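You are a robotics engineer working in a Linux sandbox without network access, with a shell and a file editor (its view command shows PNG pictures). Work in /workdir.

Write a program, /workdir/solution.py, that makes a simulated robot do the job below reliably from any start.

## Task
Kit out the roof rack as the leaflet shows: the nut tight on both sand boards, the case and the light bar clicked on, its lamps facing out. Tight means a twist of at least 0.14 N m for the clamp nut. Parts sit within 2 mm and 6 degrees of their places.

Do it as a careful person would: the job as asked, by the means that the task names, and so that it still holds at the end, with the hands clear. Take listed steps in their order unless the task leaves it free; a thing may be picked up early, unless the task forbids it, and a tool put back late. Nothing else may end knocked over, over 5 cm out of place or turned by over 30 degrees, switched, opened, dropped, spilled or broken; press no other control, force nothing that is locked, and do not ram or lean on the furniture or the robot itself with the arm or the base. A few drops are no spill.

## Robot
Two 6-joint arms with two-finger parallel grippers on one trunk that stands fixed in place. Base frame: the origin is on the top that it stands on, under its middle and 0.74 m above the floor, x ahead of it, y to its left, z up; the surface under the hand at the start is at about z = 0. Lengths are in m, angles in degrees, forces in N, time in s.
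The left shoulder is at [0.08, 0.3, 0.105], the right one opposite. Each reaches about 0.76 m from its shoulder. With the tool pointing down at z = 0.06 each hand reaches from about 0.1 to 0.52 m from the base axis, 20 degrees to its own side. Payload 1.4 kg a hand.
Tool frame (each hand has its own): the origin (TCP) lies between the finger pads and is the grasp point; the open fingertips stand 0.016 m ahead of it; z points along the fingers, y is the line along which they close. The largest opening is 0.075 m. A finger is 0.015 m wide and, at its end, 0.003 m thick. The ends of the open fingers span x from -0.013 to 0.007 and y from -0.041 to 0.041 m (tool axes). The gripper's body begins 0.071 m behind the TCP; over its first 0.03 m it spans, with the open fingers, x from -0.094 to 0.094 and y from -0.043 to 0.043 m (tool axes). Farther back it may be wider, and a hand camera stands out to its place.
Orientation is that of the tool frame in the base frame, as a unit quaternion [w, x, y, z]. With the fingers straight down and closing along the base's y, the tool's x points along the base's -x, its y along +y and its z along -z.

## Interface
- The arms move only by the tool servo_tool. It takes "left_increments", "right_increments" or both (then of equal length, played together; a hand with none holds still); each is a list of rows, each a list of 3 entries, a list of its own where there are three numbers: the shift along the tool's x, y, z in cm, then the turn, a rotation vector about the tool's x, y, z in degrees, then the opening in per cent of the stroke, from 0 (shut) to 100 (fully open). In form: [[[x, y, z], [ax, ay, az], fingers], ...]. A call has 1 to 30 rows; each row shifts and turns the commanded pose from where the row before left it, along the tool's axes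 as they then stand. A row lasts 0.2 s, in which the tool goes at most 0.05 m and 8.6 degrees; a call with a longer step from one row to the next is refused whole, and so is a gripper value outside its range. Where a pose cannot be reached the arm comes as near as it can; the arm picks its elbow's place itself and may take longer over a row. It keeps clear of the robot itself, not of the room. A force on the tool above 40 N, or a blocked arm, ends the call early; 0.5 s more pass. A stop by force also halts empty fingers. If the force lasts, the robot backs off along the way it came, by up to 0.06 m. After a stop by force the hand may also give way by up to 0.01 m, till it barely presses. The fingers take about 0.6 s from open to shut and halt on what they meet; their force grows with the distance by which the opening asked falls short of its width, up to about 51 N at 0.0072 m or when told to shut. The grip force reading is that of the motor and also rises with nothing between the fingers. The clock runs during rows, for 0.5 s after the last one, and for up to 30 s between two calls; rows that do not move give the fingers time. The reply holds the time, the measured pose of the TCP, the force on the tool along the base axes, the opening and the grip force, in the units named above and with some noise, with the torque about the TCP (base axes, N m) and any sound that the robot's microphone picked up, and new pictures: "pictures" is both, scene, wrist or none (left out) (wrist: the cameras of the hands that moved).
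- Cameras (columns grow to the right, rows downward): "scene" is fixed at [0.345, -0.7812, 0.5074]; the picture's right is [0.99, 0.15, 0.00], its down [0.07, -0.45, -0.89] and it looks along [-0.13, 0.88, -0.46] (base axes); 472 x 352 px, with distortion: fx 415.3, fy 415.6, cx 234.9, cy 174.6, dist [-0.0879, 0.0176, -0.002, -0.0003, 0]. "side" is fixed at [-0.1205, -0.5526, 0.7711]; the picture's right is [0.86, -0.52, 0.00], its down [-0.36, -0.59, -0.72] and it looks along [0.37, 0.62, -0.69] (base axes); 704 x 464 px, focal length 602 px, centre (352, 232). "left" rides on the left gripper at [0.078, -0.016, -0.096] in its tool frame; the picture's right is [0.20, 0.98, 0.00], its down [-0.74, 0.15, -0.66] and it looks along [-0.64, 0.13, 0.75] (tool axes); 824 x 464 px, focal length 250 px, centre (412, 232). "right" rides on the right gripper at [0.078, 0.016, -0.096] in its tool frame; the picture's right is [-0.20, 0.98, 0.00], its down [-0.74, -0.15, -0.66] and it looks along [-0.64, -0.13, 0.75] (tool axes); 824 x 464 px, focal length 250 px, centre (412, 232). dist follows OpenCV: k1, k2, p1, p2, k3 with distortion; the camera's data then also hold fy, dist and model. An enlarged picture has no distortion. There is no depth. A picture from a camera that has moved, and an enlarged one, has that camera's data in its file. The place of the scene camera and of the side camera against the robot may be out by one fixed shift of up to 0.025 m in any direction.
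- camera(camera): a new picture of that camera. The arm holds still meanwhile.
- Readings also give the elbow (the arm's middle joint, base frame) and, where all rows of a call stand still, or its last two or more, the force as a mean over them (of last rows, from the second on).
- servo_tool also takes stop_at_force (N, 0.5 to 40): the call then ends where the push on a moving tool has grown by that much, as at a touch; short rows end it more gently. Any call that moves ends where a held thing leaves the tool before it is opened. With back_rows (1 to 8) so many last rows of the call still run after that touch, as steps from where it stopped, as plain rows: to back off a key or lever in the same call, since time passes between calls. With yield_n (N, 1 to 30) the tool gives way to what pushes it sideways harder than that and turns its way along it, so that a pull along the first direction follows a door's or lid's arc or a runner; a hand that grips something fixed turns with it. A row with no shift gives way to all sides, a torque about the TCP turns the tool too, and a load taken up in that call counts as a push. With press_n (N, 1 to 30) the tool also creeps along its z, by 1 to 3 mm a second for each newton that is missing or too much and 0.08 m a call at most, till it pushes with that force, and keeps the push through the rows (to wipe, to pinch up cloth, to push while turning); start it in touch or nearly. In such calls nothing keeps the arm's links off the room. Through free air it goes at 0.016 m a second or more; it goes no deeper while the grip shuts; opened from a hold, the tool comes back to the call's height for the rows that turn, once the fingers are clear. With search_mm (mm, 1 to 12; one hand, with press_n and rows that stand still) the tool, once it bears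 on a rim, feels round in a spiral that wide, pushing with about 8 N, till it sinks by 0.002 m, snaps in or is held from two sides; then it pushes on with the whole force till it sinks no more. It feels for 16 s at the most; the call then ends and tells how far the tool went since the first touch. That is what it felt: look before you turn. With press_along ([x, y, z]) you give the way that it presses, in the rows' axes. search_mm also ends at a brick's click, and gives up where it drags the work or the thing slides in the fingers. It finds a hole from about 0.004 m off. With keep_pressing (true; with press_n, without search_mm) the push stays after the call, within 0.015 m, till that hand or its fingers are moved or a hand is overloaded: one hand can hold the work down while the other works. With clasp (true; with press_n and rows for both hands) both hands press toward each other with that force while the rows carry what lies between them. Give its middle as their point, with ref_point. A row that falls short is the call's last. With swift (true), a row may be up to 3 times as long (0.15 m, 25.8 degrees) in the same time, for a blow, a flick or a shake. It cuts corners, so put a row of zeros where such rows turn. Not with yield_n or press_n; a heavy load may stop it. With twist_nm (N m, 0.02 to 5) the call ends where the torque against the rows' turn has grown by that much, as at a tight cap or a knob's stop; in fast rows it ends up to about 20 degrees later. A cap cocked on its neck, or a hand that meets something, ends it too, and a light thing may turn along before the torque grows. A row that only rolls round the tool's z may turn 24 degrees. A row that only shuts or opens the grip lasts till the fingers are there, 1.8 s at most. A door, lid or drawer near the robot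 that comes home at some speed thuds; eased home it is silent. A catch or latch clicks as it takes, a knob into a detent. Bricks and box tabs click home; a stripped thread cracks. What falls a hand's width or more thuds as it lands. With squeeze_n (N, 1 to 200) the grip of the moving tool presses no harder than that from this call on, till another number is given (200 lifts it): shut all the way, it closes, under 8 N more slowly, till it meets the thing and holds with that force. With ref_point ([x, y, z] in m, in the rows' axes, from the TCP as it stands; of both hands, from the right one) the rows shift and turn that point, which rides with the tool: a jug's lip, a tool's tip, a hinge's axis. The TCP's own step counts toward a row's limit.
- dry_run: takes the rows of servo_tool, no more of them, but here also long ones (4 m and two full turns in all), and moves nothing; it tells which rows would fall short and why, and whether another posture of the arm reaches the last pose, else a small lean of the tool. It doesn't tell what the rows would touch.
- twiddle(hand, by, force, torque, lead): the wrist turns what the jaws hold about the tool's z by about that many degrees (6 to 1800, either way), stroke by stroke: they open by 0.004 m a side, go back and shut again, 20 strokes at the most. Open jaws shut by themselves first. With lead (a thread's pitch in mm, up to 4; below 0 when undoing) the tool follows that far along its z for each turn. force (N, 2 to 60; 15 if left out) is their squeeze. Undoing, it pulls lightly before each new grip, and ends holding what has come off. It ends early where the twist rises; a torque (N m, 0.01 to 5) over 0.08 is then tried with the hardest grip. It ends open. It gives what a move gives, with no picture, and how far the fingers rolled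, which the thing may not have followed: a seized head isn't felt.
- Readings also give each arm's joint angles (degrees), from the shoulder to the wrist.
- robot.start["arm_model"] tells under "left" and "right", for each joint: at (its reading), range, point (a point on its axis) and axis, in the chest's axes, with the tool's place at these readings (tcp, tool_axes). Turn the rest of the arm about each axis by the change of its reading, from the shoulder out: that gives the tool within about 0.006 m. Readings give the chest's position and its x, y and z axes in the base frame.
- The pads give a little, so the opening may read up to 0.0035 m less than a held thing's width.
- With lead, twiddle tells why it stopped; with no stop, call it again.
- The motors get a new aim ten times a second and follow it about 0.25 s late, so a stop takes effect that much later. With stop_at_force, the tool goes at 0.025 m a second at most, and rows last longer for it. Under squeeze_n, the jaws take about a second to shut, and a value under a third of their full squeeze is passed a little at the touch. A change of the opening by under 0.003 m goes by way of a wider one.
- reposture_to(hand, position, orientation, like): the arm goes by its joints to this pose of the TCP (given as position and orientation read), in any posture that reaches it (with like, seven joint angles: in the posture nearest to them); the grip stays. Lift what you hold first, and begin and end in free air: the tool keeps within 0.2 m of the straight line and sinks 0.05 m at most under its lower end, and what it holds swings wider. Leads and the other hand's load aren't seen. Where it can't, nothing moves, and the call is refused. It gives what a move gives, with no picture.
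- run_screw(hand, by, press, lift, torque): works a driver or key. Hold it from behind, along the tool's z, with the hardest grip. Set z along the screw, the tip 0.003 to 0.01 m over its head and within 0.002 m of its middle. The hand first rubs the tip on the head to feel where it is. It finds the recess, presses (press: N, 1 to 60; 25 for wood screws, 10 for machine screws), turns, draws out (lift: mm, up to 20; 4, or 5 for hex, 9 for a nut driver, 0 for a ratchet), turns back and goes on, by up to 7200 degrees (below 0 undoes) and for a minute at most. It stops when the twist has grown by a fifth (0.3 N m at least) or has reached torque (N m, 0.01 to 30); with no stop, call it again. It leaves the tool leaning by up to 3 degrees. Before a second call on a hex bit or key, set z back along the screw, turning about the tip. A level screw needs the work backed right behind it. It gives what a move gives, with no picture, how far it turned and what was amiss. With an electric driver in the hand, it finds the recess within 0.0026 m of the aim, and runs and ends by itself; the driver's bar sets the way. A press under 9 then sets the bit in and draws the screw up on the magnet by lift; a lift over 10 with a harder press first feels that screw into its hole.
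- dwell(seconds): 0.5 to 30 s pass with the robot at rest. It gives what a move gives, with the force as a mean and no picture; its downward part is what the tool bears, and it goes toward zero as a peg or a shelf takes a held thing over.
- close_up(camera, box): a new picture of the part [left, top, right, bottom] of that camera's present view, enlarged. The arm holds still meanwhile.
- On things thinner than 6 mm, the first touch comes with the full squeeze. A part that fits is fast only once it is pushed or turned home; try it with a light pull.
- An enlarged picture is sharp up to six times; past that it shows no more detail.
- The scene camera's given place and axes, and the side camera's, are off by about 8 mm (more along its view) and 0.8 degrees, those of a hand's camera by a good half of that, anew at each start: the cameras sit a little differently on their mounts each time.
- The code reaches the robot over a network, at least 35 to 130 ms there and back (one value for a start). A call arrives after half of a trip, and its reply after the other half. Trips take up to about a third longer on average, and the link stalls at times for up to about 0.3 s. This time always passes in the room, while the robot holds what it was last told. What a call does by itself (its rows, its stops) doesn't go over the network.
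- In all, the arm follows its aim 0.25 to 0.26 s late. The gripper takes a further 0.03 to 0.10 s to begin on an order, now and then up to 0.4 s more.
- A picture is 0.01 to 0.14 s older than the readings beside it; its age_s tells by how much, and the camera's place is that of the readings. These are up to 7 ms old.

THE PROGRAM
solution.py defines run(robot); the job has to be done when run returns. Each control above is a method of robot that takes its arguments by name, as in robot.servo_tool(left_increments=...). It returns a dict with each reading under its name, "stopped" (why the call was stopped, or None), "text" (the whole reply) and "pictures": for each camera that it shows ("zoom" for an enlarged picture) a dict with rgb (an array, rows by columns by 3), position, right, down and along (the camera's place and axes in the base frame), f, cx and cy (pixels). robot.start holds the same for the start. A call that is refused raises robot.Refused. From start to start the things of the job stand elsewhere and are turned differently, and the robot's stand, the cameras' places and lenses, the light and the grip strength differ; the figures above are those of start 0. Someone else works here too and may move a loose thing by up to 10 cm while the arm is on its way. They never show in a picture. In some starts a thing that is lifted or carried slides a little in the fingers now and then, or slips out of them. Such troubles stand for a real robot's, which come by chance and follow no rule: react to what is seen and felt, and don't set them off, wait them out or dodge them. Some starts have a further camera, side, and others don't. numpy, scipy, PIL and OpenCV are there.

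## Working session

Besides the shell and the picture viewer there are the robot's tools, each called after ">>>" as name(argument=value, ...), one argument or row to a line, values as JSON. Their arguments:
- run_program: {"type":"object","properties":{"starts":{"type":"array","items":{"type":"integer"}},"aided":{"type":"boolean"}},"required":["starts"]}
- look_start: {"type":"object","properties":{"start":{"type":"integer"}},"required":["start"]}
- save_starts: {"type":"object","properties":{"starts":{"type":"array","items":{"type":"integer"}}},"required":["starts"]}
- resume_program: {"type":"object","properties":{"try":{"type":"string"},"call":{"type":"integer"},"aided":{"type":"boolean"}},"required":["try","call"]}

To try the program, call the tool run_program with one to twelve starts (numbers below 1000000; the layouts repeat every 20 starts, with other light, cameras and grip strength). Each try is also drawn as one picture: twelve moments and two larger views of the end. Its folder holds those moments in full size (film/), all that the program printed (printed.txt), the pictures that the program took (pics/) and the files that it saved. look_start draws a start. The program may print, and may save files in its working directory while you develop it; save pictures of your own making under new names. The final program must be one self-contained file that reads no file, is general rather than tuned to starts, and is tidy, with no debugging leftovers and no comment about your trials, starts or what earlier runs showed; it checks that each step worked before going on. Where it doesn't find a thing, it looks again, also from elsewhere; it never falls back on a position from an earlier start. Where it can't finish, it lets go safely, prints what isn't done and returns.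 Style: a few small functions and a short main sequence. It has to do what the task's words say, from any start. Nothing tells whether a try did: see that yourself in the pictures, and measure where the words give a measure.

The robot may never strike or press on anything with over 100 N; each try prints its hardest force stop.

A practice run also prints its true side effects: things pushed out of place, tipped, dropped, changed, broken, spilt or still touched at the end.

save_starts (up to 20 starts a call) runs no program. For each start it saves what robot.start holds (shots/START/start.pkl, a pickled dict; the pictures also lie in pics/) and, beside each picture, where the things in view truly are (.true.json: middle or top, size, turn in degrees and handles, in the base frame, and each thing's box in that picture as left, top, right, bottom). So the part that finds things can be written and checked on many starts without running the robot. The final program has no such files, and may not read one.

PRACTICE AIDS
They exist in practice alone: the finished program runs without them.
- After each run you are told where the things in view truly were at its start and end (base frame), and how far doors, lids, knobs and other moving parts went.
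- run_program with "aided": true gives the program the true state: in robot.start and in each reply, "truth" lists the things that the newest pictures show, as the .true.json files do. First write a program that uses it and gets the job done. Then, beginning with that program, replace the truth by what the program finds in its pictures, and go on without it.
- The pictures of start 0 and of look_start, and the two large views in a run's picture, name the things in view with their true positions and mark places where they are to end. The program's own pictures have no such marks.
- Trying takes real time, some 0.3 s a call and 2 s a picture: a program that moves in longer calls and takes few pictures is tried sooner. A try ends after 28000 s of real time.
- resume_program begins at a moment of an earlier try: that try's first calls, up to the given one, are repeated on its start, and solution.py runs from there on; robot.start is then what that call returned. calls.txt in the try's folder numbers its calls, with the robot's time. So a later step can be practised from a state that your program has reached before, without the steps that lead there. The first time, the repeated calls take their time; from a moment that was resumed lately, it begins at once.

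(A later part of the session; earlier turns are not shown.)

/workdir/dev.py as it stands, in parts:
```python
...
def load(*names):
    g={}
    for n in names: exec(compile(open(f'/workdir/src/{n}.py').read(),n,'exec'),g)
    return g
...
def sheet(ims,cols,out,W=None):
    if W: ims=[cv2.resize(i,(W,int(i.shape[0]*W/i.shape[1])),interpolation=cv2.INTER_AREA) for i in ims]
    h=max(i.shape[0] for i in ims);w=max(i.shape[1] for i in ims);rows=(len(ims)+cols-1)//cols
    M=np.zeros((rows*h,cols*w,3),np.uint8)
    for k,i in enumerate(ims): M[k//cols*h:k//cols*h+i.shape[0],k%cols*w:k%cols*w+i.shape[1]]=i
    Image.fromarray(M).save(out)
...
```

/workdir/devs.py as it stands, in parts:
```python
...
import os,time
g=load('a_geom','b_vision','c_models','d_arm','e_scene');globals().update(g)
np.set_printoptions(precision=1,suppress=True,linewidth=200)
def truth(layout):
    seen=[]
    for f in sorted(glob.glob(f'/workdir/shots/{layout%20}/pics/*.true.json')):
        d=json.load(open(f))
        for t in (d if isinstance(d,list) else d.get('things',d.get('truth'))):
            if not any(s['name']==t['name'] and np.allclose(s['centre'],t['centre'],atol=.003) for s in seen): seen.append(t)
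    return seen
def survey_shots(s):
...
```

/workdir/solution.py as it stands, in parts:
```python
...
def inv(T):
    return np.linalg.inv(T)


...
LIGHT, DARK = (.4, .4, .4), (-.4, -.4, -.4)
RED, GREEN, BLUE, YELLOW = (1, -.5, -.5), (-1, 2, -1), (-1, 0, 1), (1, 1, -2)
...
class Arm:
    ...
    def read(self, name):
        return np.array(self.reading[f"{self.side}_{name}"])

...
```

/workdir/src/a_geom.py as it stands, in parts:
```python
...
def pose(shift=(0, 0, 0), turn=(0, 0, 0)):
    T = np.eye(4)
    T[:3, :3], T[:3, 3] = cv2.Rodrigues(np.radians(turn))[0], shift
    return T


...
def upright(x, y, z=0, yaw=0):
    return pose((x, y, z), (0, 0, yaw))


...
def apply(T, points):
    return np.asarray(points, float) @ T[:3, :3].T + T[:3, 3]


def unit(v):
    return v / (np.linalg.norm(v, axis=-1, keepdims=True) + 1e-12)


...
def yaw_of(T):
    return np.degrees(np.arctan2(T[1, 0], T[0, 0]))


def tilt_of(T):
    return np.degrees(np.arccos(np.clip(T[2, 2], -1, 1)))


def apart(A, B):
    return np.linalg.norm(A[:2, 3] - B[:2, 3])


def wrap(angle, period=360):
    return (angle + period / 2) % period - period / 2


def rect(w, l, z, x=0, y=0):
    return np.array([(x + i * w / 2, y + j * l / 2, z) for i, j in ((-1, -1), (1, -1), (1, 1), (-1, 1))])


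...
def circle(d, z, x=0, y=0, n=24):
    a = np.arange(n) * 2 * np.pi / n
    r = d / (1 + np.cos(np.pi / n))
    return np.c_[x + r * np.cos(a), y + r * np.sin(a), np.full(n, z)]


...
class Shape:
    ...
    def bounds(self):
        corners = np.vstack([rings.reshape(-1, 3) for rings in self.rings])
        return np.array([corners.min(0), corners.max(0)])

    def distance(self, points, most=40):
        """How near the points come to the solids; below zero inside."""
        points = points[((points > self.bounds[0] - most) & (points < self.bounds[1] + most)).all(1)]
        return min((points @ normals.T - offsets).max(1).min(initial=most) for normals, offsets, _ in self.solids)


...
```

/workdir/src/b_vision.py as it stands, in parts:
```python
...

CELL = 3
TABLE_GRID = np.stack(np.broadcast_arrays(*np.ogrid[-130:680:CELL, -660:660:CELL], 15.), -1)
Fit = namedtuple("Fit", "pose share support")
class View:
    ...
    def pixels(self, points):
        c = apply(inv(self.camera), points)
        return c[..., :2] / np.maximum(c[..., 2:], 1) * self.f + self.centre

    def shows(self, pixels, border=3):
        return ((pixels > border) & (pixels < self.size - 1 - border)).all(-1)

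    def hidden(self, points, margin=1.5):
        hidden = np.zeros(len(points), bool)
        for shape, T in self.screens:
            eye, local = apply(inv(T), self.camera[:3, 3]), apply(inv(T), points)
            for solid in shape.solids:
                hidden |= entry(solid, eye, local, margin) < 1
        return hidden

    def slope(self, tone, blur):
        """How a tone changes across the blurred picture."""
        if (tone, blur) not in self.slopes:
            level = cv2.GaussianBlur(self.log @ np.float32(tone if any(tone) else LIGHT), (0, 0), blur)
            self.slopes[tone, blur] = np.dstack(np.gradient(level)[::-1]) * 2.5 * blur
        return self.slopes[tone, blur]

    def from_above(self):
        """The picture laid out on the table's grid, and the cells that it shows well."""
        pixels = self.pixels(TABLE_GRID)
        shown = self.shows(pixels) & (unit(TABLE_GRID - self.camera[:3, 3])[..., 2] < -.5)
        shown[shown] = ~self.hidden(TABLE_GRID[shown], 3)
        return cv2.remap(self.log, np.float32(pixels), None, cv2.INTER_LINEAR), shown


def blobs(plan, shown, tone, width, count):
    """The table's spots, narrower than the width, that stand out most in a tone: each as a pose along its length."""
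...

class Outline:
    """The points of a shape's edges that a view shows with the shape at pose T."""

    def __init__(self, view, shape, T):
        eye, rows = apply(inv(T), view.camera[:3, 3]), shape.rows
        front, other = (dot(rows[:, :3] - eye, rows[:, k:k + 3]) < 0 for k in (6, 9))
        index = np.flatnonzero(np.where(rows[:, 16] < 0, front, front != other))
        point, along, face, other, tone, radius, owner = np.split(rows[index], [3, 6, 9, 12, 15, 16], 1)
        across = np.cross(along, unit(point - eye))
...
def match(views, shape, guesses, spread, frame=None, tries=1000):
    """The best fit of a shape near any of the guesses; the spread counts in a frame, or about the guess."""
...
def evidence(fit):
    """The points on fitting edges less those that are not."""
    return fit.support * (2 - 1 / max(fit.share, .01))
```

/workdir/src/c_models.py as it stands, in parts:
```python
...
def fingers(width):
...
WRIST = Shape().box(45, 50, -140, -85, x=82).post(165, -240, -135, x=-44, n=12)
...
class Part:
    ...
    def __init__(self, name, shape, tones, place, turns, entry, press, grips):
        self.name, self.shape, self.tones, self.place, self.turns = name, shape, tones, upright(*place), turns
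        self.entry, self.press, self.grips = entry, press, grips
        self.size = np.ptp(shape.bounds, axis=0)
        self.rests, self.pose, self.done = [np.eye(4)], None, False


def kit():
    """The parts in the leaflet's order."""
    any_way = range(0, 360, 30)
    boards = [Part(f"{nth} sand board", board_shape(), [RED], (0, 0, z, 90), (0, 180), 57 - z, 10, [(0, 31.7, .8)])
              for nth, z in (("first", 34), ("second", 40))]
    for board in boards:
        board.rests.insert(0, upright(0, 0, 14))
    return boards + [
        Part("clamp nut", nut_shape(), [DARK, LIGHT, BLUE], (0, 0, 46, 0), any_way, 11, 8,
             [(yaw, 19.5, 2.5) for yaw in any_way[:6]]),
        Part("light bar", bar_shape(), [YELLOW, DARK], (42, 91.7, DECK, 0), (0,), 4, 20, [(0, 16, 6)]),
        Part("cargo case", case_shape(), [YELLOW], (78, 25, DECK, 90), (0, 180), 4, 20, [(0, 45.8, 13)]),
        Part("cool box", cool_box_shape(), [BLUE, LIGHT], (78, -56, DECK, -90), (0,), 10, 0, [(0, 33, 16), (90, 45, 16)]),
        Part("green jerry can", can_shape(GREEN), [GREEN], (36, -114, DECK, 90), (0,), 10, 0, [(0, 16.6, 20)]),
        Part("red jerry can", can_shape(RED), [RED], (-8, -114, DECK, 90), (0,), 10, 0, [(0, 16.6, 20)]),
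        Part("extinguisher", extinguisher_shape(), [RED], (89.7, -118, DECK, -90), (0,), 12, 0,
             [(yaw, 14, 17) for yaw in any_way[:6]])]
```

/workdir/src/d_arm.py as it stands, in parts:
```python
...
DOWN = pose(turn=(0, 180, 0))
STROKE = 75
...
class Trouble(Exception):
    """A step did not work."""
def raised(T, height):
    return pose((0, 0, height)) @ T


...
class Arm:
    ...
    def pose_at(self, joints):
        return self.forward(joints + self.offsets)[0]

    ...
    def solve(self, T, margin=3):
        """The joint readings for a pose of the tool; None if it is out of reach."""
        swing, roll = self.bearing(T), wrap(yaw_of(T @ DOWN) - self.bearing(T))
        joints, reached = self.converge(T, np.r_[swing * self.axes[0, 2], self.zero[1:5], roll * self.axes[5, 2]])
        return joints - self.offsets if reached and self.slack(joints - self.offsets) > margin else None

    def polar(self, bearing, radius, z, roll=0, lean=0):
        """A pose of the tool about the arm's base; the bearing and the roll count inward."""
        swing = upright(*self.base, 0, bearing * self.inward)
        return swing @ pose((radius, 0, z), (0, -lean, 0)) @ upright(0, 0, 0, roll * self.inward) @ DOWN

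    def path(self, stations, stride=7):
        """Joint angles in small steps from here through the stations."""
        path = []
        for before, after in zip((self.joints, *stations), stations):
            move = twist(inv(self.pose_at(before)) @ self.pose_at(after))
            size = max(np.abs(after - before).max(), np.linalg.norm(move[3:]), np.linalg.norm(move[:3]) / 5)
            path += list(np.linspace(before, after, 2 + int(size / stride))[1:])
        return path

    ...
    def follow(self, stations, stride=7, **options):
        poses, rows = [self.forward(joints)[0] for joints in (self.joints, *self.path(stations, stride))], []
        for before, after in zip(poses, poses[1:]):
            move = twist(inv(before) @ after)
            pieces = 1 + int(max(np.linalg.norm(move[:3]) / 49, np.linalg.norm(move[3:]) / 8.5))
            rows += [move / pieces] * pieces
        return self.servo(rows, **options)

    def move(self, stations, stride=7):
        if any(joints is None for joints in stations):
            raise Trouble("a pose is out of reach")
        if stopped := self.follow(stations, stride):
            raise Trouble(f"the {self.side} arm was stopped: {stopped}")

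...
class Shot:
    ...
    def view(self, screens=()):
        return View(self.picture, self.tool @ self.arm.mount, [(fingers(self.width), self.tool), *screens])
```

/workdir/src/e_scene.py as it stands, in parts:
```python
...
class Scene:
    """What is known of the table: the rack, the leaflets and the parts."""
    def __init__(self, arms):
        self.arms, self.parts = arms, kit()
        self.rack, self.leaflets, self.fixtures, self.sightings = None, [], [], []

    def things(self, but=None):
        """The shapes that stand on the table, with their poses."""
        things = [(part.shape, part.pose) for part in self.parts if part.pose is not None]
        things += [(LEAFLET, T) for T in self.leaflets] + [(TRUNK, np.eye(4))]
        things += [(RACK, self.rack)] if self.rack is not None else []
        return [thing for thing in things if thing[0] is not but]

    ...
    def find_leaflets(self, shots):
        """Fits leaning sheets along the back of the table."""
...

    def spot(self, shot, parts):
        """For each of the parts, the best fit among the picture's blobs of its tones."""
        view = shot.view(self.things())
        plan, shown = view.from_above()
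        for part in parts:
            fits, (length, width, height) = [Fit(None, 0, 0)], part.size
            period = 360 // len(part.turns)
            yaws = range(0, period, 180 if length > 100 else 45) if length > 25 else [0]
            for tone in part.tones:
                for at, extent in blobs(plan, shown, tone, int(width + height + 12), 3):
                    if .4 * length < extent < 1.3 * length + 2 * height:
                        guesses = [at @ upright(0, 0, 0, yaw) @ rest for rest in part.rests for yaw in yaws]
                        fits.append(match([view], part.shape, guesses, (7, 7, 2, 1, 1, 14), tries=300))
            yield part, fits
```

View /workdir/start0/pics/000_side.png

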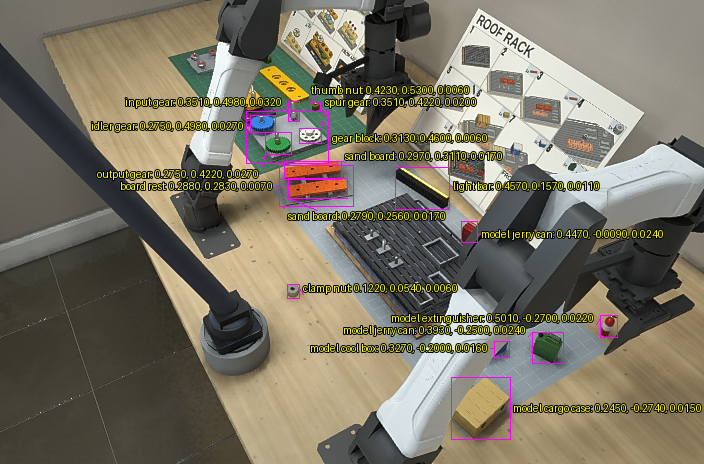

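```bash
cd /workdir && cat dev.py t13.py && ls pics runs runs/009_start21 runs/009_start21/pics | head -120
```

```text
import pickle,glob,json,numpy as np,cv2
from PIL import Image
def load(*names):
    g={}
    for n in names: exec(compile(open(f'/workdir/src/{n}.py').read(),n,'exec'),g)
    return g
def campose(p):
    T=np.eye(4);u,_,v=np.linalg.svd(np.array([p['right'],p['down'],p['along']]).T);T[:3,:3]=u@v;T[:3,3]=np.array(p['position'])*1000;return T
def toolpose(o,h):
    from scipy.spatial.transform import Rotation
    q=o[h+'_orientation'];T=np.eye(4);T[:3,:3]=Rotation.from_quat([*q[1:],q[0]]).as_matrix();T[:3,3]=np.array(o[h+'_position'])*1000;return T
def picfile(f):
    p=json.load(open(f+'.json'));p['rgb']=np.array(Image.open(f+'.png').convert('RGB'));return p
def draw(g,view,items,k=1,gamma=.7,rgb=None):
    im=(255*((view.rgb if rgb is None else rgb)/255.)**gamma).astype(np.uint8)
    if k!=1: im=cv2.resize(im,None,fx=k,fy=k,interpolation=cv2.INTER_CUBIC)
    im=np.ascontiguousarray(im)
    for shape,T in items:
        l=g['Outline'](view,shape,T)
        if not len(l.point): continue
        off,suit=l.crossings(view,2)
        ok=((np.abs(off)<1.2)&(suit>.15)).any(1)
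        for p,o in zip(l.pixel,ok): cv2.circle(im,tuple(int(round(c)) for c in ((p+.5)*k-.5)*16),12,(0,255,0) if o else (255,0,255),-1,cv2.LINE_AA,4)
    return im
def sheet(ims,cols,out,W=None):
    if W: ims=[cv2.resize(i,(W,int(i.shape[0]*W/i.shape[1])),interpolation=cv2.INTER_AREA) for i in ims]
    h=max(i.shape[0] for i in ims);w=max(i.shape[1] for i in ims);rows=(len(ims)+cols-1)//cols
    M=np.zeros((rows*h,cols*w,3),np.uint8)
    for k,i in enumerate(ims): M[k//cols*h:k//cols*h+i.shape[0],k%cols*w:k%cols*w+i.shape[1]]=i
    Image.fromarray(M).save(out)
def calibrate(g,make,par,free,obs,rounds=3,reach=3,prior=None,sig=3.,verbose=True):
    """obs: list of dict(views,T,prior,spread). Joint fit of shape parameters and poses."""
    Outline,pose,twist,inv=g['Outline'],g['pose'],g['twist'],g['inv']
    par=dict(par);p0=dict(par)
    for r in range(rounds):
        sh=make(par);D=[]
        for k in free:
            for e in (1e-4,-1e-4):
                s2=make({**par,k:par[k]+e})
                if s2.rows.shape==sh.rows.shape: break
            D.append((s2.rows-sh.rows)/e)
        D=np.array(D);n=len(free);H=np.eye(n)/sig**2;b=np.array([(p0[k]-par[k]) for k in free])/sig**2;tot=[]
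        for k,(v,s) in (prior or {}).items(): i=free.index(k);H[i,i]+=1/s**2;b[i]+=(v-par[k])/s**2
        for o in obs:
            o['T'],o['q']=g['refine'](o['views'],sh,o['T'],o['prior'],o['spread'],(reach,2))
            if o['q']<.3: continue
            Js=[];ms=[];ws=[]
            for v in o['views']:
                l=Outline(v,sh,o['T'])
                if not len(l.point): continue
                off,suit=l.crossings(v,reach);j=(suit*np.exp(-.5*(off/(reach*.6))**2)).argmax(1);e=np.arange(len(j));m=off[e,j]
                Jp=(D[:,l.index,:3]*l.jacobian[None,:,:3]).sum(2)+D[:,l.index,15]*l.gain
                Js.append(np.c_[Jp.T,l.jacobian]);ms.append(m);ws.append(l.weight*suit[e,j]/(1+(m/(reach*.4))**2)**2)
            J=np.vstack(Js);m=np.concatenate(ms);w=np.concatenate(ws);A=J.T*w@J;c=J.T@(w*m)
            F=np.diag(1/np.square(o['spread']));A[n:,n:]+=F;c[n:]-=F@twist(inv(o['prior'])@o['T'])
            S=A[:n,n:]@np.linalg.inv(A[n:,n:]);H+=A[:n,:n]-S@A[n:,:n];b+=c[:n]-S@c[n:];tot.append(np.sqrt(w@m**2/w.sum()))
        d=np.linalg.solve(H,b)
        for k,x in zip(free,d): par[k]+=x
    if verbose:
        sd=np.sqrt(np.diag(np.linalg.inv(H)))
        print('rms',np.round(np.mean(tot),3),len(tot),'of',len(obs),' '.join(f'{k}={par[k]:.2f}({s:.2f})' for k,s in zip(free,sd)))
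    return par
def calibrate2(g,make,par,free,obs,reaches=(8,6,4,3,2,2),prior=None,sig=3.):
    """like calibrate, but obs['views'] holds (view, extra) and make(par, extra) builds the shape"""
    Outline,pose,twist,inv=g['Outline'],g['pose'],g['twist'],g['inv']
    par=dict(par);p0=dict(par);n=len(free)
    for reach in reaches:
        cache={}
        def get(x):
            if x not in cache:
                sh=make(par,x);D=[]
                for k in free:
                    for e in (1e-4,-1e-4):
                        s2=make({**par,k:par[k]+e},x)
                        if s2.rows.shape==sh.rows.shape: break
                    D.append((s2.rows-sh.rows)/e)
                cache[x]=sh,np.array(D).reshape(n,*sh.rows.shape)
            return cache[x]
        H=np.eye(n)/sig**2;b=np.array([(p0[k]-par[k]) for k in free])/sig**2;tot=[];back=[]
        for k,(v,s) in (prior or {}).items(): i=free.index(k);H[i,i]+=1/s**2;b[i]+=(v-par[k])/s**2
        for o in obs:
            Js=[];ms=[];ws=[]
            for v,x in o['views']:
                sh,D=get(x);l=Outline(v,sh,o['T'])
                if not len(l.point): continue
                R=int(reach*max(1,v.f/400));off,suit=l.crossings(v,R);j=(suit*np.exp(-.5*(off/(R*.6))**2)).argmax(1);e=np.arange(len(j));m=off[e,j]
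                Jp=(D[:,l.index,:3]*l.jacobian[None,:,:3]).sum(2)+D[:,l.index,15]*l.gain
                Js.append(np.c_[Jp.T,l.jacobian]);ms.append(m);ws.append(l.weight*suit[e,j]/(1+(m/(R*.5))**2)**2)
            J=np.vstack(Js);m=np.concatenate(ms);w=np.concatenate(ws);A=J.T*w@J;c=J.T@(w*m)
            F=np.diag(1/np.square(o['spread']));A[n:,n:]+=F;c[n:]-=F@twist(inv(o['prior'])@o['T'])
            I=np.linalg.inv(A[n:,n:]);S=A[:n,n:]@I;H+=A[:n,:n]-S@A[n:,:n];b+=c[:n]-S@c[n:];tot.append(np.sqrt(w@m**2/w.sum()));back.append((o,I,c[n:],A[n:,:n]))
        d=np.linalg.solve(H,b)
        for k,x in zip(free,d): par[k]+=x
        for o,I,c,B in back: e=I@(c-B@d);o['T']=o['T']@pose(e[:3],e[3:])
    sd=np.sqrt(np.diag(np.linalg.inv(H)))
    print('rms',np.round(np.mean(tot),3),' '.join(f'{k}={par[k]:.2f}({s:.2f})' for k,s in zip(free,sd)))
    return par
def nominal(h):
    s=1 if h=='right' else -1
    return campose(dict(right=[-.2025*s,.9793,0],down=[-.739,-.1525*s,-.6563],along=[-.6428,-.133*s,.7545],position=[.0774,.0164*s,-.0966]))
from devs import *
cal=pickle.load(open('cal9.pkl','rb'));ims=[]
for s in cal:
    arms,S=survey_shots(s)
    for a,o in zip(arms,cal[s][1]): a.offsets=o
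    row=[]
    for name,n in(('clamp nut',5),('thumb nut',6)):
      for t in truth(s):
        if t['name']!=name: continue
        c=np.array(t['centre'])*1000
        for sh in S:
            v=sh.view();px=v.pixels(c)
            if v.shows(px,12) and not v.hidden(c[None],5)[0] and unit(c-v.camera[:3,3])[2]<-.5 and len(row)<n:
                row.append(cv2.resize(cv2.getRectSubPix(sh.picture['rgb'],(80,80),tuple(px)),None,fx=2,fy=2,interpolation=cv2.INTER_CUBIC))
      row+=[np.zeros((160,160,3),np.uint8)]*(n-len(row))
    ims.append(np.hstack(row))
sheet(ims,2,'pics/a.png')
pics:
a.png
b.png
c.png
m_left0.png
m_left1.png
m_right0.png
m_right1.png
m_scene0.png
m_scene1.png
m_side0.png
m_side1.png

runs:
002_start1
003_start13
004_start8
005_start13
006_start13
007_start13
007_start9
008_start0
009_start21
009_start22
009_start25
009_start26
009_start28
009_start32
009_start37
009_start39

runs/009_start21:
calls.txt
film
film.png
pics
printed.txt
solution.py

runs/009_start21/pics:
000_left.json
000_left.png
000_right.json
000_right.png
000_scene.json
000_scene.png
000_side.json
000_side.png
001_right.json
001_right.png
002_right.json
002_right.png
004_right.json
004_right.png
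005_right.json
005_right.png
007_right.json
007_right.png
008_right.json
008_right.png
009_right.json
009_right.png
011_right.json
011_right.png
012_right.json
012_right.png
014_left.json
014_left.png
015_left.json
015_left.png
016_left.json
016_left.png
```

```bash
cd /workdir && cat > t14.py <<'E'
from devs import *
import sys
cal=pickle.load(open('cal9.pkl','rb'))
def blobs2(plan, shown, tone, width, count):
    level, window = cv2.GaussianBlur(plan @ np.float32(tone), (0, 0), .7), np.ones((width // CELL | 1,) * 2)
    rise = np.where(shown, level - cv2.dilate(cv2.erode(np.where(shown, level, 99), window), window), 0)
    for k in range(count):
        peak = rise.argmax();pv=rise.flat[peak]
        if pv < .05: return
        labels = cv2.connectedComponents(np.uint8(rise > .6 * rise.flat[peak]))[1]
        blob = labels == labels.flat[peak]
        rise[cv2.dilate(np.uint8(blob), np.ones((7, 7))) > 0] = 0
        (x, y), sides, yaw = cv2.minAreaRect(np.float32(TABLE_GRID[blob][:, :2]))
        yield k,pv,np.array([x,y]), max(sides) + CELL
def rings(view):
    grid=np.stack(np.broadcast_arrays(*np.ogrid[-130:680:1.5, -660:660:1.5], 12.), -1)
    px=view.pixels(grid)
    plan=cv2.remap(view.log.mean(2),np.float32(px),None,cv2.INTER_LINEAR)
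    gx,gy=np.gradient(plan);z=(gx+1j*gy)**2;z/=np.abs(z)+.03**2
    u,v=np.mgrid[-9:10,-9:10]*1.5;r=np.hypot(u,v)+1e-6;d=((u+1j*v)/r)**2
    out=[]
    for R in(9.5,4.3):
        k=np.exp(-.5*((r-R)/.9)**2);k=k*d/k.sum()
        out.append(cv2.filter2D(z.real,-1,k.real)+cv2.filter2D(z.imag,-1,k.imag))
    return np.minimum(*out)*view.shows(px),grid
for s in cal:
    arms,S=survey_shots(s);sc=Scene(arms);sc.rack=cal[s][0]
    for a,o in zip(arms,cal[s][1]): a.offsets=o
    sc.find_leaflets(S)
    c=[np.array(t['centre'])*1000 for t in truth(s) if t['name']=='clamp nut'][0];print(s,c)
    for sh in S:
        v=sh.view(sc.things());px=v.pixels(c)
        if not(v.shows(px,12) and not v.hidden(c[None],5)[0] and unit(c-v.camera[:3,3])[2]<-.5): continue
        plan,shown=v.from_above();o=[]
        for n,tone in(('D',DARK),('L',LIGHT),('B',BLUE),('Y',YELLOW)):
            for k,pv,at,ext in blobs2(plan,shown,tone,43,40):
                if np.linalg.norm(at-c[:2])<18: o.append(f'{n}{k}:{pv:.2f}/{ext:.0f}');break
        R,grid=rings(v);R*=cv2.resize(np.uint8(shown),R.shape[::-1]);near=np.linalg.norm(grid[...,:2]-c[:2],axis=2)<20
        pk=(R==cv2.dilate(R,np.ones((11,11))))&~near
        print('  ',sh.name,round(np.linalg.norm(c-v.camera[:3,3])),*o,'| ring %.2f rank %d'%(R[near].max(),(R[pk]>R[near].max()).sum()))
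E
python3 t14.py
```

```text
21 [212.  40.   6.]
   004_right 354 D4:0.94/6 Y14:0.26/7 | ring 0.60 rank 0
   007_right 382 D8:0.82/9 L14:0.33/9 Y29:0.11/153 | ring 0.54 rank 0
   008_right 357 D10:0.83/9 Y17:0.18/9 | ring 0.68 rank 0
   015_left 306 D15:0.58/6 L3:0.65/18 B4:0.42/45 Y29:0.13/18 | ring 0.93 rank 0
   016_left 310 D13:0.85/6 L11:0.67/16 Y22:0.23/23 | ring 0.64 rank 0
22 [117. 151.   6.]
   004_right 441 D6:0.96/11 L17:0.30/6 Y30:0.17/15 | ring 0.61 rank 0
   007_right 485 D10:0.97/12 L36:0.23/7 B22:0.10/12 | ring 0.58 rank 0
   008_right 432 D8:1.01/9 L20:0.29/7 Y32:0.10/12 | ring 0.61 rank 0
   015_left 335 D11:0.84/7 L6:0.72/18 B33:0.06/12 Y31:0.12/18 | ring 0.87 rank 0
25 [381. -78.   6.]
   000_right 298 D7:0.88/12 L25:0.18/7 Y19:0.12/18 | ring 0.57 rank 0
   002_right 364 D2:0.57/9 L17:0.27/6 Y22:0.13/18 | ring 0.54 rank 1
   004_right 379 D18:0.62/24 Y33:0.15/18 | ring 0.67 rank 0
   005_right 389 D15:0.68/24 L20:0.21/7 Y19:0.11/18 | ring 0.67 rank 0
   007_right 351 D23:0.59/20 L31:0.29/11 Y28:0.14/18 | ring 0.53 rank 1
   016_left 440 | ring 0.56 rank 1
26 [435. 216.   6.]
   000_left 241 D15:0.69/7 L32:0.34/106 Y23:0.15/18 | ring 0.61 rank 0
   014_left 362 D10:0.84/9 Y33:0.14/15 | ring 0.60 rank 0
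   015_left 438 D19:0.77/9 L24:0.20/6 Y21:0.16/18 | ring 0.61 rank 0
   017_left 396 D12:0.93/9 L26:0.28/9 B31:0.07/18 Y30:0.15/18 | ring 0.65 rank 0
28 [130. -44.   6.]
   005_right 430 D15:0.28/7 B2:0.39/16 | ring 0.41 rank 1
   007_right 362 D29:0.14/3 L11:0.37/15 B4:0.38/18 | ring 0.78 rank 0
   008_right 314 D3:0.62/18 L11:0.41/18 B5:0.36/18 Y23:0.09/11 | ring 0.91 rank 0
   009_right 490 L33:0.16/28 | ring 0.52 rank 0
   017_left 348 D7:1.17/6 L3:1.07/33 B4:0.41/16 Y37:0.13/67 | ring 0.59 rank 0
32 [234. 275.   6.]
   004_right 544 | ring 0.31 rank 5
37 [425. 371.   6.]
   000_left 247 B19:0.07/39 Y19:0.12/9 | ring 0.53 rank 0
   014_left 355 Y29:0.16/15 | ring 0.38 rank 0
   016_left 435 D7:0.92/7 B3:0.40/15 Y34:0.13/7 | ring 0.54 rank 0
39 [ 486. -243.    6.]
   001_right 390 D7:0.61/21 L14:0.34/33 B3:0.37/18 | ring 0.37 rank 0
   002_right 464 D12:0.51/18 B3:0.38/18 | ring 0.34 rank 2
   004_right 434 D16:0.66/18 B3:0.36/21 | ring 0.40 rank 4
   005_right 355 D11:0.56/20 B5:0.39/18 | ring 0.34 rank 5
   009_right 428 D4:0.53/18 L25:0.17/6 B3:0.35/20 | ring 0.31 rank 1
```

```bash
cd /workdir && python3 - <<'E'
import re
s=open('src/b_vision.py').read()
s=s.replace("CELL = 3\n","CELL = 2\n")
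s=s.replace("""        rise[cv2.dilate(np.uint8(blob), np.ones((7, 7))) > 0] = 0""","""        rise[cv2.dilate(np.uint8(blob), np.ones((9, 9))) > 0] = 0""")
s=s.replace("level, window = cv2.GaussianBlur(plan @ np.float32(tone), (0, 0), .7)","level, window = cv2.GaussianBlur(plan @ np.float32(tone), (0, 0), 1)")
s=s.replace('''class Outline:''','''def rounds(plan, shown, radii, count):
    """The table's spots round which edges run at each of the radii."""
    slope = (np.dstack(np.gradient(plan.mean(2))) @ (1, 1j)) ** 2
    slope /= np.abs(slope) + .0015
    ray, level = np.indices((15, 15)).transpose(1, 2, 0) @ (CELL, CELL * 1j) - CELL * (7 + 7j), shown
    for radius in radii:
        band = np.exp(-.5 * (np.abs(ray) - radius) ** 2)
        ring = band / band.sum() * np.exp(2j * np.angle(ray))
        level = np.minimum(level, cv2.filter2D(slope.real, -1, ring.real) + cv2.filter2D(slope.imag, -1, ring.imag))
    for _ in range(count):
        x, y, _ = TABLE_GRID.reshape(-1, 3)[level.argmax()]
        level[np.hypot(TABLE_GRID[..., 0] - x, TABLE_GRID[..., 1] - y) < 15] = 0
        yield upright(x, y)


class Outline:''')
open('src/b_vision.py','w').write(s)
E
cat > t14.py <<'E'
from devs import *
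import sys
cal=pickle.load(open('cal9.pkl','rb'))
for s in cal:
    arms,S=survey_shots(s);sc=Scene(arms);sc.rack=cal[s][0]
    for a,o in zip(arms,cal[s][1]): a.offsets=o
    sc.find_leaflets(S);nut=sc.parts[2]
    c=[np.array(t['centre'])*1000 for t in truth(s) if t['name']=='clamp nut'][0];print(s,c);good=[];bad=[];t=time.time()
    for sh in S:
        v=sh.view(sc.things())
        plan,shown=v.from_above()
        for k,at in enumerate(rounds(plan,shown,(9.5,4.3),4)):
            f=match([v],nut.shape,[at],(4,4,2,1,1,14),tries=300)
            if f.share<.75: continue
            px=v.pixels(apply(f.pose,circle(14,12)));col=np.median(cv2.remap(v.log,np.float32(px[None]),None,1)[0],0)
            (good if np.linalg.norm(f.pose[:2,3]-c[:2])<22 else bad).append((evidence(f),f'{k}:{evidence(f):.0f}/{f.share:.2f}/y{col@YELLOW:.2f}/g{col@GREEN:.2f}@{f.pose[0,3]:.0f},{f.pose[1,3]:.0f}'))
    print('  good',*[x for _,x in sorted(good)[::-1][:4]]);print('  bad',*[x for _,x in sorted(bad)[::-1][:5]],round(time.time()-t))
E
python3 t14.py
```

```text
21 [212.  40.   6.]
  good 0:89/0.90/y-0.06/g0.01@215,34 0:85/0.95/y-0.09/g0.01@217,41 0:80/0.93/y-0.08/g0.02@216,46 0:70/0.85/y-0.05/g0.01@217,39
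  bad 0:91/0.99/y1.50/g0.52@431,427 1:78/0.92/y1.83/g0.64@433,425 14
22 [117. 151.   6.]
  good 0:93/0.93/y-0.04/g0.01@130,147 0:79/0.96/y-0.15/g-0.02@133,155 0:58/0.84/y-0.07/g-0.01@130,146 0:56/0.83/y-0.03/g-0.01@133,149
  bad 0:85/0.95/y1.82/g0.62@348,519 0:74/0.92/y1.97/g0.65@347,520 1:48/0.75/y0.00/g0.07@366,130 12
25 [381. -78.   6.]
  good 1:91/0.96/y-0.04/g-0.01@381,-77 0:87/0.97/y-0.05/g-0.01@379,-78 1:86/0.93/y-0.04/g-0.01@378,-75 0:85/0.95/y-0.11/g-0.01@383,-81
  bad 0:87/0.98/y1.64/g0.56@425,221 2:85/0.91/y1.83/g0.61@413,237 0:64/0.89/y1.11/g1.04@418,219 0:61/0.98/y1.47/g0.49@425,225 2:41/0.83/y0.78/g-0.79@495,-271 14
26 [435. 216.   6.]
  good 0:88/0.95/y0.00/g0.01@449,212 0:86/0.97/y-0.00/g-0.00@449,210 1:83/0.95/y-0.02/g0.01@445,215 0:77/0.94/y0.02/g0.00@453,211
  bad 1:78/0.96/y1.88/g0.62@442,525 14
28 [130. -44.   6.]
  good 0:92/0.96/y0.06/g0.02@134,-42 0:90/0.96/y0.00/g0.04@136,-46 0:86/0.96/y-0.05/g0.03@138,-49 0:73/0.93/y0.14/g0.07@144,-58
  bad 0:81/0.94/y1.73/g0.55@433,440 1:58/0.84/y0.54/g0.19@464,20 0:57/0.85/y0.72/g-0.09@438,143 1:52/0.77/y0.42/g0.59@144,-272 14
32 [234. 275.   6.]
  good
  bad 2:82/0.99/y1.47/g0.52@422,632 0:40/0.76/y-0.01/g0.04@231,253 1:18/0.82/y-0.10/g0.02@424,87 16
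37 [425. 371.   6.]
  good 0:81/0.98/y0.23/g-0.00@409,379 0:62/0.86/y0.29/g0.00@413,374
  bad 1:68/0.91/y2.05/g0.63@400,589 14
39 [ 486. -243.    6.]
  good 0:78/0.93/y0.10/g0.03@496,-242
  bad 0:90/0.95/y1.94/g0.67@429,332 0:77/0.94/y1.84/g0.64@435,326 2:64/0.82/y3.45/g1.32@310,477 0:56/0.84/y-0.00/g0.11@263,205 12
```

```bash
cd /workdir && python3 - <<'E'
s=open('src/b_vision.py').read()
old=s[s.index("        pixels = self.pixels(TABLE_GRID)\n"):s.index("def blobs")]
new='''        pixels, coarse = self.pixels(TABLE_GRID), TABLE_GRID[1::3, 1::3]
        shown = self.shows(pixels[1::3, 1::3], 6) & (unit(coarse - self.camera[:3, 3])[..., 2] < -.5)
        shown[shown] = ~self.hidden(coarse[shown], 4)
        plan = cv2.remap(self.log, np.float32(pixels), None, cv2.INTER_LINEAR, borderMode=cv2.BORDER_REPLICATE)
        return plan, shown.repeat(3, 0).repeat(3, 1)


'''
s=s.replace(old,new)
s=s.replace('''    def slope(self, tone, blur):''','''    def tone_at(self, points, tone):
        return np.median(cv2.remap(self.log, np.float32([self.pixels(points)]), None, cv2.INTER_LINEAR) @ tone)

    def slope(self, tone, blur):''')
open('src/b_vision.py','w').write(s)

s=open('src/e_scene.py').read()
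s=s[:s.index("    def spot(self, shot, parts):")]+'''    def spot(self, shots, parts):
        """Gives each of the parts the best of its fits in the pictures, and notes where the table is bare."""
        fits = {part: [] for part in parts}
        for part in parts:
            part.pose = None
        for shot in shots:
            view = shot.view(self.things())
            plan, shown = view.from_above()
            edges = cv2.morphologyEx(cv2.medianBlur(plan, 5), cv2.MORPH_GRADIENT, np.ones((3, 3))).max(2) > .2
            self.room = np.maximum(self.room, CELL * cv2.distanceTransform(np.uint8(shown & ~edges), cv2.DIST_L2, 3))
            for part in parts:
                fits[part] += candidates(part, view, plan, shown)
        for part in parts:
            for fit in sorted(fits[part], key=evidence, reverse=True):
                if self.vacant(fit.pose) and all(apart(fit.pose, T) > 20 for T in part.mistaken):
                    part.pose = fit.pose
                    break

    def vacant(self, at):
        return all(part.shape.distance(apply(inv(part.pose), [at[:3, 3]])) > 14
                   for part in self.parts if part.pose is not None and not part.done)


def candidates(part, view, plan, shown):
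    """A part's fair fits at the picture's blobs of its tones; without tones, at grey rings."""
    length, width, height = part.size
    yaws = range(0, 360 // len(part.turns), 180 if length > 100 else 45) if length > 25 else [0]
    spots = [at for tone in part.tones for at, extent in blobs(plan, shown, tone, int(width + height + 12), 3)
             if .4 * length < extent < 1.3 * length + 2 * height]
    for at in spots if part.tones else rounds(plan, shown, (9.5, 4.3), 4):
        guesses = [at @ upright(0, 0, 0, yaw) @ rest for rest in part.rests for yaw in yaws]
        fit = match([view], part.shape, guesses, (7, 7, 2, 1, 1, 14), tries=300)
        if fit.share > .78 and (part.tones or view.tone_at(apply(fit.pose, circle(14, 12)), YELLOW) < .9):
            yield fit
'''
s=s.replace("self.rack, self.leaflets, self.fixtures, self.sightings = None, [], [], []","self.rack, self.leaflets, self.fixtures, self.sightings, self.room = None, [], [], [], 0")
open('src/e_scene.py','w').write(s)
s=open('src/c_models.py').read()
s=s.replace("[DARK, LIGHT, BLUE], (0, 0, 46, 0)","[], (0, 0, 46, 0)")
s=s.replace("self.rests, self.pose, self.done = [np.eye(4)], None, False","self.rests, self.mistaken, self.pose, self.done = [np.eye(4)], [], None, False")
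open('src/c_models.py','w').write(s)
E
cat > t12.py <<'E'
from devs import *
import sys
cal=pickle.load(open('cal9.pkl','rb'));ims=[]
NAME={'first':'sand board','second':'sand board','clamp':'clamp nut','light':'light bar','cargo':'model cargo case','cool':'model cool box','green':'model jerry can','red':'model jerry can','extinguisher':'model extinguisher'}
for s in map(int,sys.argv[1:]):
    arms,S=survey_shots(s);sc=Scene(arms);sc.rack=cal[s][0]
    for a,o in zip(arms,cal[s][1]): a.offsets=o
    t=time.time();sc.find_leaflets(S);tr=truth(s);sc.spot(S,sc.parts)
    print(s,round(time.time()-t),*[p.name[:5]+':'+('-' if p.pose is None else '%.0f'%min(np.linalg.norm(np.array(t_['centre'][:2])*1000-p.pose[:2,3]) for t_ in tr if t_['name']==NAME[p.name.split()[0]])) for p in sc.parts])
    im=cv2.applyColorMap(np.uint8(np.clip(sc.room*3,0,255)),cv2.COLORMAP_VIRIDIS)[...,::-1].copy()
    for t_ in tr: cv2.circle(im,(int((t_['centre'][1]*1000+660)/2),int((t_['centre'][0]*1000+130)/2)),3,(255,0,0),-1)
    ims.append(im[::-1,::-1])
sheet(ims,2,'pics/a%s.png'%sys.argv[1])
E
python3 t12.py 21 22 25 26 & python3 t12.py 28 32 37 39; wait
```

```text
21 82 first:15 secon:24 clamp:6 light:3 cargo:9 cool :8 green:1 red j:2 extin:9
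22 86 first:16 secon:333 clamp:14 light:21 cargo:- cool :7 green:7 red j:11 extin:19
25 101 first:1 secon:10 clamp:1 light:2 cargo:3 cool :2 green:3 red j:5 extin:1
26 88 first:22 secon:33 clamp:14 light:15 cargo:9 cool :13 green:16 red j:17 extin:18
28 86 first:7 secon:14 clamp:4 light:9 cargo:5 cool :3 green:5 red j:12 extin:-
32 87 first:409 secon:- clamp:13 light:7 cargo:14 cool :16 green:7 red j:7 extin:11
37 90 first:396 secon:161 clamp:18 light:23 cargo:10 cool :7 green:4 red j:4 extin:3
39 97 first:20 secon:20 clamp:11 light:14 cargo:15 cool :16 green:11 red j:15 extin:-
```

View /workdir/pics/a21.png

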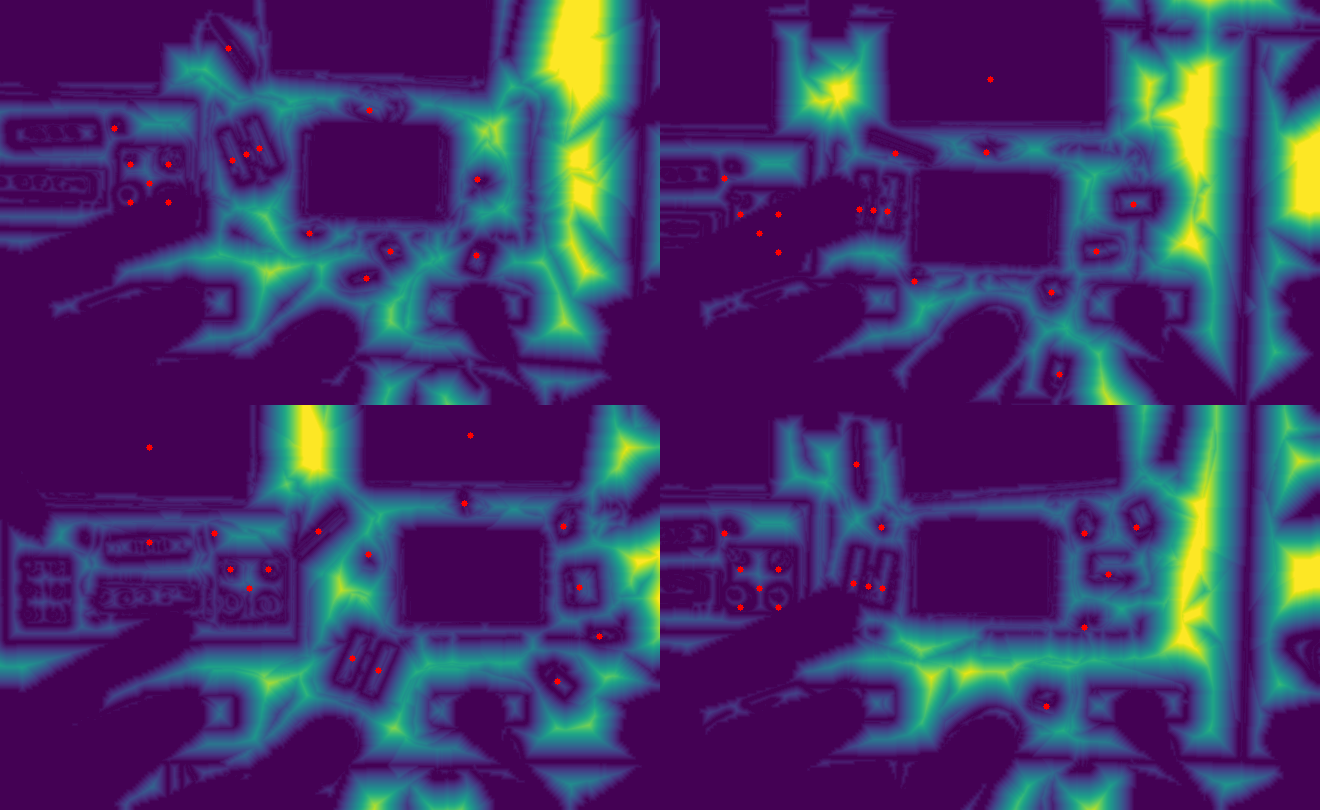

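```bash
cd /workdir && cat > src/f_plan.py <<'E'


# ---------------------------------------------------------------- planning

CARRY, TIP = 135, 15.7
PARK = -50, 200, 200, 0, 15
WIDE, NARROW = 22, 8
Plan = namedtuple("Plan", "score arm grasp width goal")
Held = namedtuple("Held", "part pose")


def backed(T, distance):
    return T @ pose((0, 0, -distance))


def clearance(things, tool, opening, held=None):
    """How near the hand and its load come to the things."""
    points = [fingers(round(opening)).skin, WRIST.skin] + ([apply(held.pose, held.part.shape.skin)] if held else [])
    return min(shape.distance(apply(inv(T) @ tool, np.vstack(points))) for shape, T in things)


def ascent(arm, T):
    """Stations from a pose up to the carrying height, leaning and drawing in where the arm falls short."""
    stations, give, radial = [], 0, upright(*T[:3, 3], arm.bearing(T))
    for rise in np.arange(0, max(CARRY - T[2, 3], 0) + 10, 10):
        for give in range(give, 90, 3):
            joints = arm.solve(radial @ pose((-give, 0, rise), (0, -give / 2, 0)) @ inv(radial) @ T, .3)
            if joints is not None:
                stations.append(joints)
                break
    return stations


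def travel(scene, arm, T):
    """Takes the tool up, over everything and down to a pose, with the other arm out of the way."""
    for other in scene.arms:
        if other is not arm and apart(other.tool, other.polar(*PARK)) > 40:
            cross(scene, other, other.polar(*PARK))
    cross(scene, arm, T)


def cross(scene, arm, T):
    up, down, things = ascent(arm, arm.tool) or [arm.joints], ascent(arm, T)[::-1], scene.things()
    if not down:
        raise Trouble("a pose is out of reach")
    ends = [(arm.bearing(E) * arm.inward, wrap(yaw_of(E @ DOWN) - arm.bearing(E)) * arm.inward) for E in (arm.tool, T)]
    detours = [[]] + [[arm.solve(arm.polar(bearing, radius, z, np.clip(roll, -105, 105), 12)) for bearing, roll in ends]
                      for radius, z in ((300, 170), (240, 190), (170, 190))]
    routes = [[up[-1], *detour, down[0]] for detour in detours if all(joints is not None for joints in detour)]
    margins = [min(22, *(clearance(things, arm.pose_at(joints), arm.width, arm.held)
                         for joints in arm.path(route[1:], 10, route[0]))) for route in routes]
    arm.move(up[1:] + routes[np.argmax(margins)][1:] + down[1:])


def outlook(scene, arm, target, distance, rolls):
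    """A pose of the tool that points at a target from a distance, as upright as can be, with the earliest roll."""
    bearing, radius = arm.bearing(target) * arm.inward, np.linalg.norm(target[:2, 3] - arm.base)
    for lean, roll in product((0, 15, 30, 45), rolls):
        T = backed(arm.polar(bearing, radius, target[2, 3], roll, lean), distance)
        if arm.solve(T, 4) is not None and clearance(scene.things(), T, STROKE) > 15:
            return T
    return None


def grasps(part):
    """The ways to hold a part: the tool's pose in the part's frame, and the width."""
    for (yaw, width, height), flip, lean in product(part.grips, (0, 180), part.leans):
        tips = upright(0, 0, height + 6 * abs(np.sin(np.radians(lean))), yaw + flip) @ pose(turn=(0, lean, 0))
        yield backed(tips @ DOWN, TIP), width


def ease(scene, arm, part, T, start, opening):
    """How well the hand gets from a start down to a pose: far from things and limits, and upright."""
    stations = [arm.solve(T), arm.solve(start)]
    if any(joints is None for joints in stations):
        return -np.inf
    clear = min(clearance(scene.things(part.shape), E, opening) for E in (T, start))
    slack = min(map(arm.slack, stations))
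    return min(clear, 7) + min(slack, 18) / 3 - tilt_of(T @ DOWN) / 12 if clear > 1 else -np.inf


def plan_move(scene, part, at, goals):
    """The best way for one arm to take a part from a pose to one of the goals."""
    best = Plan(-np.inf, None, None, None, None)
    for arm, (grasp, width) in product(scene.arms, grasps(part)):
        pick = ease(scene, arm, part, at @ grasp, backed(at @ grasp, part.over), width + WIDE)
        for goal in goals if pick > -np.inf else ():
            score = pick + ease(scene, arm, part, goal @ grasp, raised(goal @ grasp, 32), width + NARROW)
            best = max(best, Plan(score, arm, grasp, width, goal), key=lambda plan: plan.score)
    return best


def plan_stopover(scene, part, goals):
    """A move to a bare spot of the table from which the part can be taken anew and brought to a goal."""
    spots = [upright(*TABLE_GRID[i, j, :2], 0, yaw) for i, j in np.ndindex(scene.room.shape) if not i % 15 + j % 15
             and scene.room[i, j] > 30 and 150 < TABLE_GRID[i, j, 0] < 480 for yaw in range(0, 360, 45)]
    spots += [upright(*part.pose[:2, 3], 0, yaw) for yaw in range(0, 360, 45)]
    best, tried = Plan(-np.inf, None, None, None, None), 0
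    for spot in sorted(spots, key=lambda spot: apart(spot, part.pose)):
        if scene.bare(part, spot):
            first = plan_move(scene, part, part.pose, [spot])
            if first.arm:
                score = min(first.score, plan_move(scene, part, spot, goals).score)
                best, tried = max(best, first._replace(score=score), key=lambda plan: plan.score), tried + 1
        if best.score > 24 - tried / 4:
            break
    return best
E
python3 - <<'E'
s=open('/workdir/src/d_arm.py').read()
s=s.replace('''    def path(self, stations, stride=7):
        """Joint angles in small steps from here through the stations."""
        path = []
        for before, after in zip((self.joints, *stations), stations):''','''    def path(self, stations, stride, start):
        """Joint angles in small steps from a start through the stations."""
        path = []
        for before, after in zip((start, *stations), stations):''')
s=s.replace("self.path(stations, stride))], []","self.path(stations, stride, self.joints))], []")
open('/workdir/src/d_arm.py','w').write(s)
s=open('/workdir/src/c_models.py').read()
s=s.replace("        self.size = np.ptp(shape.bounds, axis=0)\n","        self.size, self.leans = np.ptp(shape.bounds, axis=0), (0, -15, 15, -30, 30) if tones else (0,)\n        self.over = shape.bounds[1, 2] - grips[0][2] + 7\n")
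open('/workdir/src/c_models.py','w').write(s)
s=open('/workdir/src/e_scene.py').read()
s=s.replace('''    def vacant(self, at):''','''    def bare(self, part, at):
        """Whether a part has room to stand at a pose."""
        cells = ((apply(at, rect(*part.size[:2], 0)) - TABLE_GRID[0, 0])[:, :2] / CELL).astype(int)
        seen = self.room[tuple(np.clip(cells, 0, np.array(self.room.shape) - 1).T)].min() > 12
        return ((seen or apart(at, part.pose) < 1 and part.size[0] < 80) and
                all(shape.distance(apply(inv(T) @ at, part.shape.skin)) > 15 for shape, T in self.things(part.shape)))

    def vacant(self, at):''')
open('/workdir/src/e_scene.py','w').write(s)
E
sed -i "s/load('a_geom','b_vision','c_models','d_arm','e_scene')/load('a_geom','b_vision','c_models','d_arm','e_scene','f_plan')/" devs.py
cat tab.py; cat shots/0/pics/000_side.true.json | head -c 1500
```

```text
import json,glob,pickle,numpy as np
from PIL import Image
for s in range(20):
    seen={}
    for f in glob.glob(f'shots/{s}/pics/*.true.json'):
        for t in json.load(open(f))['things']:
            seen[(t['name'],tuple(t['centre']))]=t
    st=pickle.load(open(f'shots/{s}/start.pkl','rb'))
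    print('--',s,list(st['pictures']),st['left_position'],st['right_position'], st['chest position'])
    for (n,c),t in sorted(seen.items()):
        if any(k in n for k in ['gear','thumb','top plate']): continue
        print('   ',n,c,t['yaw'],t['size'] if s==0 or n in('model cargo case',) else '', t['tilt'] or '')
for cam in ['side','scene','left','right']:
    ims=[Image.open(f'shots/{s}/pics/000_{cam}.png') for s in range(20)]
    for k in range(2):
        w,h=ims[0].size
        sc=0.66 if cam!='scene' else 1
        W,H=int(w*sc),int(h*sc)
        M=Image.new('RGB',(W*3,H*4))
        for i,im in enumerate(ims[k*10:k*10+10]): M.paste(im.resize((W,H)),((i%3)*W,(i//3)*H))
        M.save(f'pics/m_{cam}{k}.png')
{"time_s": 0.0, "things": [{"name": "sand board", "centre": [0.297, 0.311, 0.017], "size": [0.112, 0.032, 0.006], "yaw": -18.0, "tilt": 0, "foot_top_z": [0.014, 0.02], "box": [284, 161, 341, 179]}, {"name": "sand board", "centre": [0.279, 0.256, 0.017], "size": [0.112, 0.032, 0.006], "yaw": -18.0, "tilt": 0, "foot_top_z": [0.014, 0.02], "box": [288, 178, 347, 198]}, {"name": "model jerry can", "centre": [0.447, -0.009, 0.024], "size": [0.036, 0.017, 0.047], "yaw": 104.0, "tilt": 0, "foot_top_z": [0.0, 0.047], "box": [461, 221, 477, 242]}, {"name": "model jerry can", "centre": [0.393, -0.25, 0.024], "size": [0.036, 0.017, 0.047], "yaw": -67.0, "tilt": 0, "foot_top_z": [0.0, 0.047], "box": [532, 332, 563, 363]}, {"name": "model extinguisher", "centre": [0.501, -0.27, 0.022], "size": [0.014, 0.014, 0.044], "yaw": -62.0, "tilt": 0, "foot_top_z": [0.0, 0.044], "box": [600, 315, 617, 337]}, {"name": "model cool box", "centre": [0.327, -0.2, 0.016], "size": [0.045, 0.033, 0.032], "yaw": -1.0, "tilt": 0, "foot_top_z": [0.0, 0.032], "box": [494, 341, 509, 357]}, {"name":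 "clamp nut", "centre": [0.122, 0.054, 0.006], "size": [0.02, 0.02, 0.012], "yaw": 157.0, "tilt": 0, "foot_top_z": [0.0, 0.012], "box": [287, 284, 299, 298]}, {"name": "model cargo case", "centre": [0.245, -0.274, 0.015], "size": [0.072, 0.046, 0.03], "yaw": -170.0, "tilt": 0, "foot_top_z": [0.0, 0.03], "box": [451, 377, 510, 439]}, {"name": "light bar", "centre": [0.457, 0.157, 0.011], "size": [0.016, 0.128, 0.021], "
```

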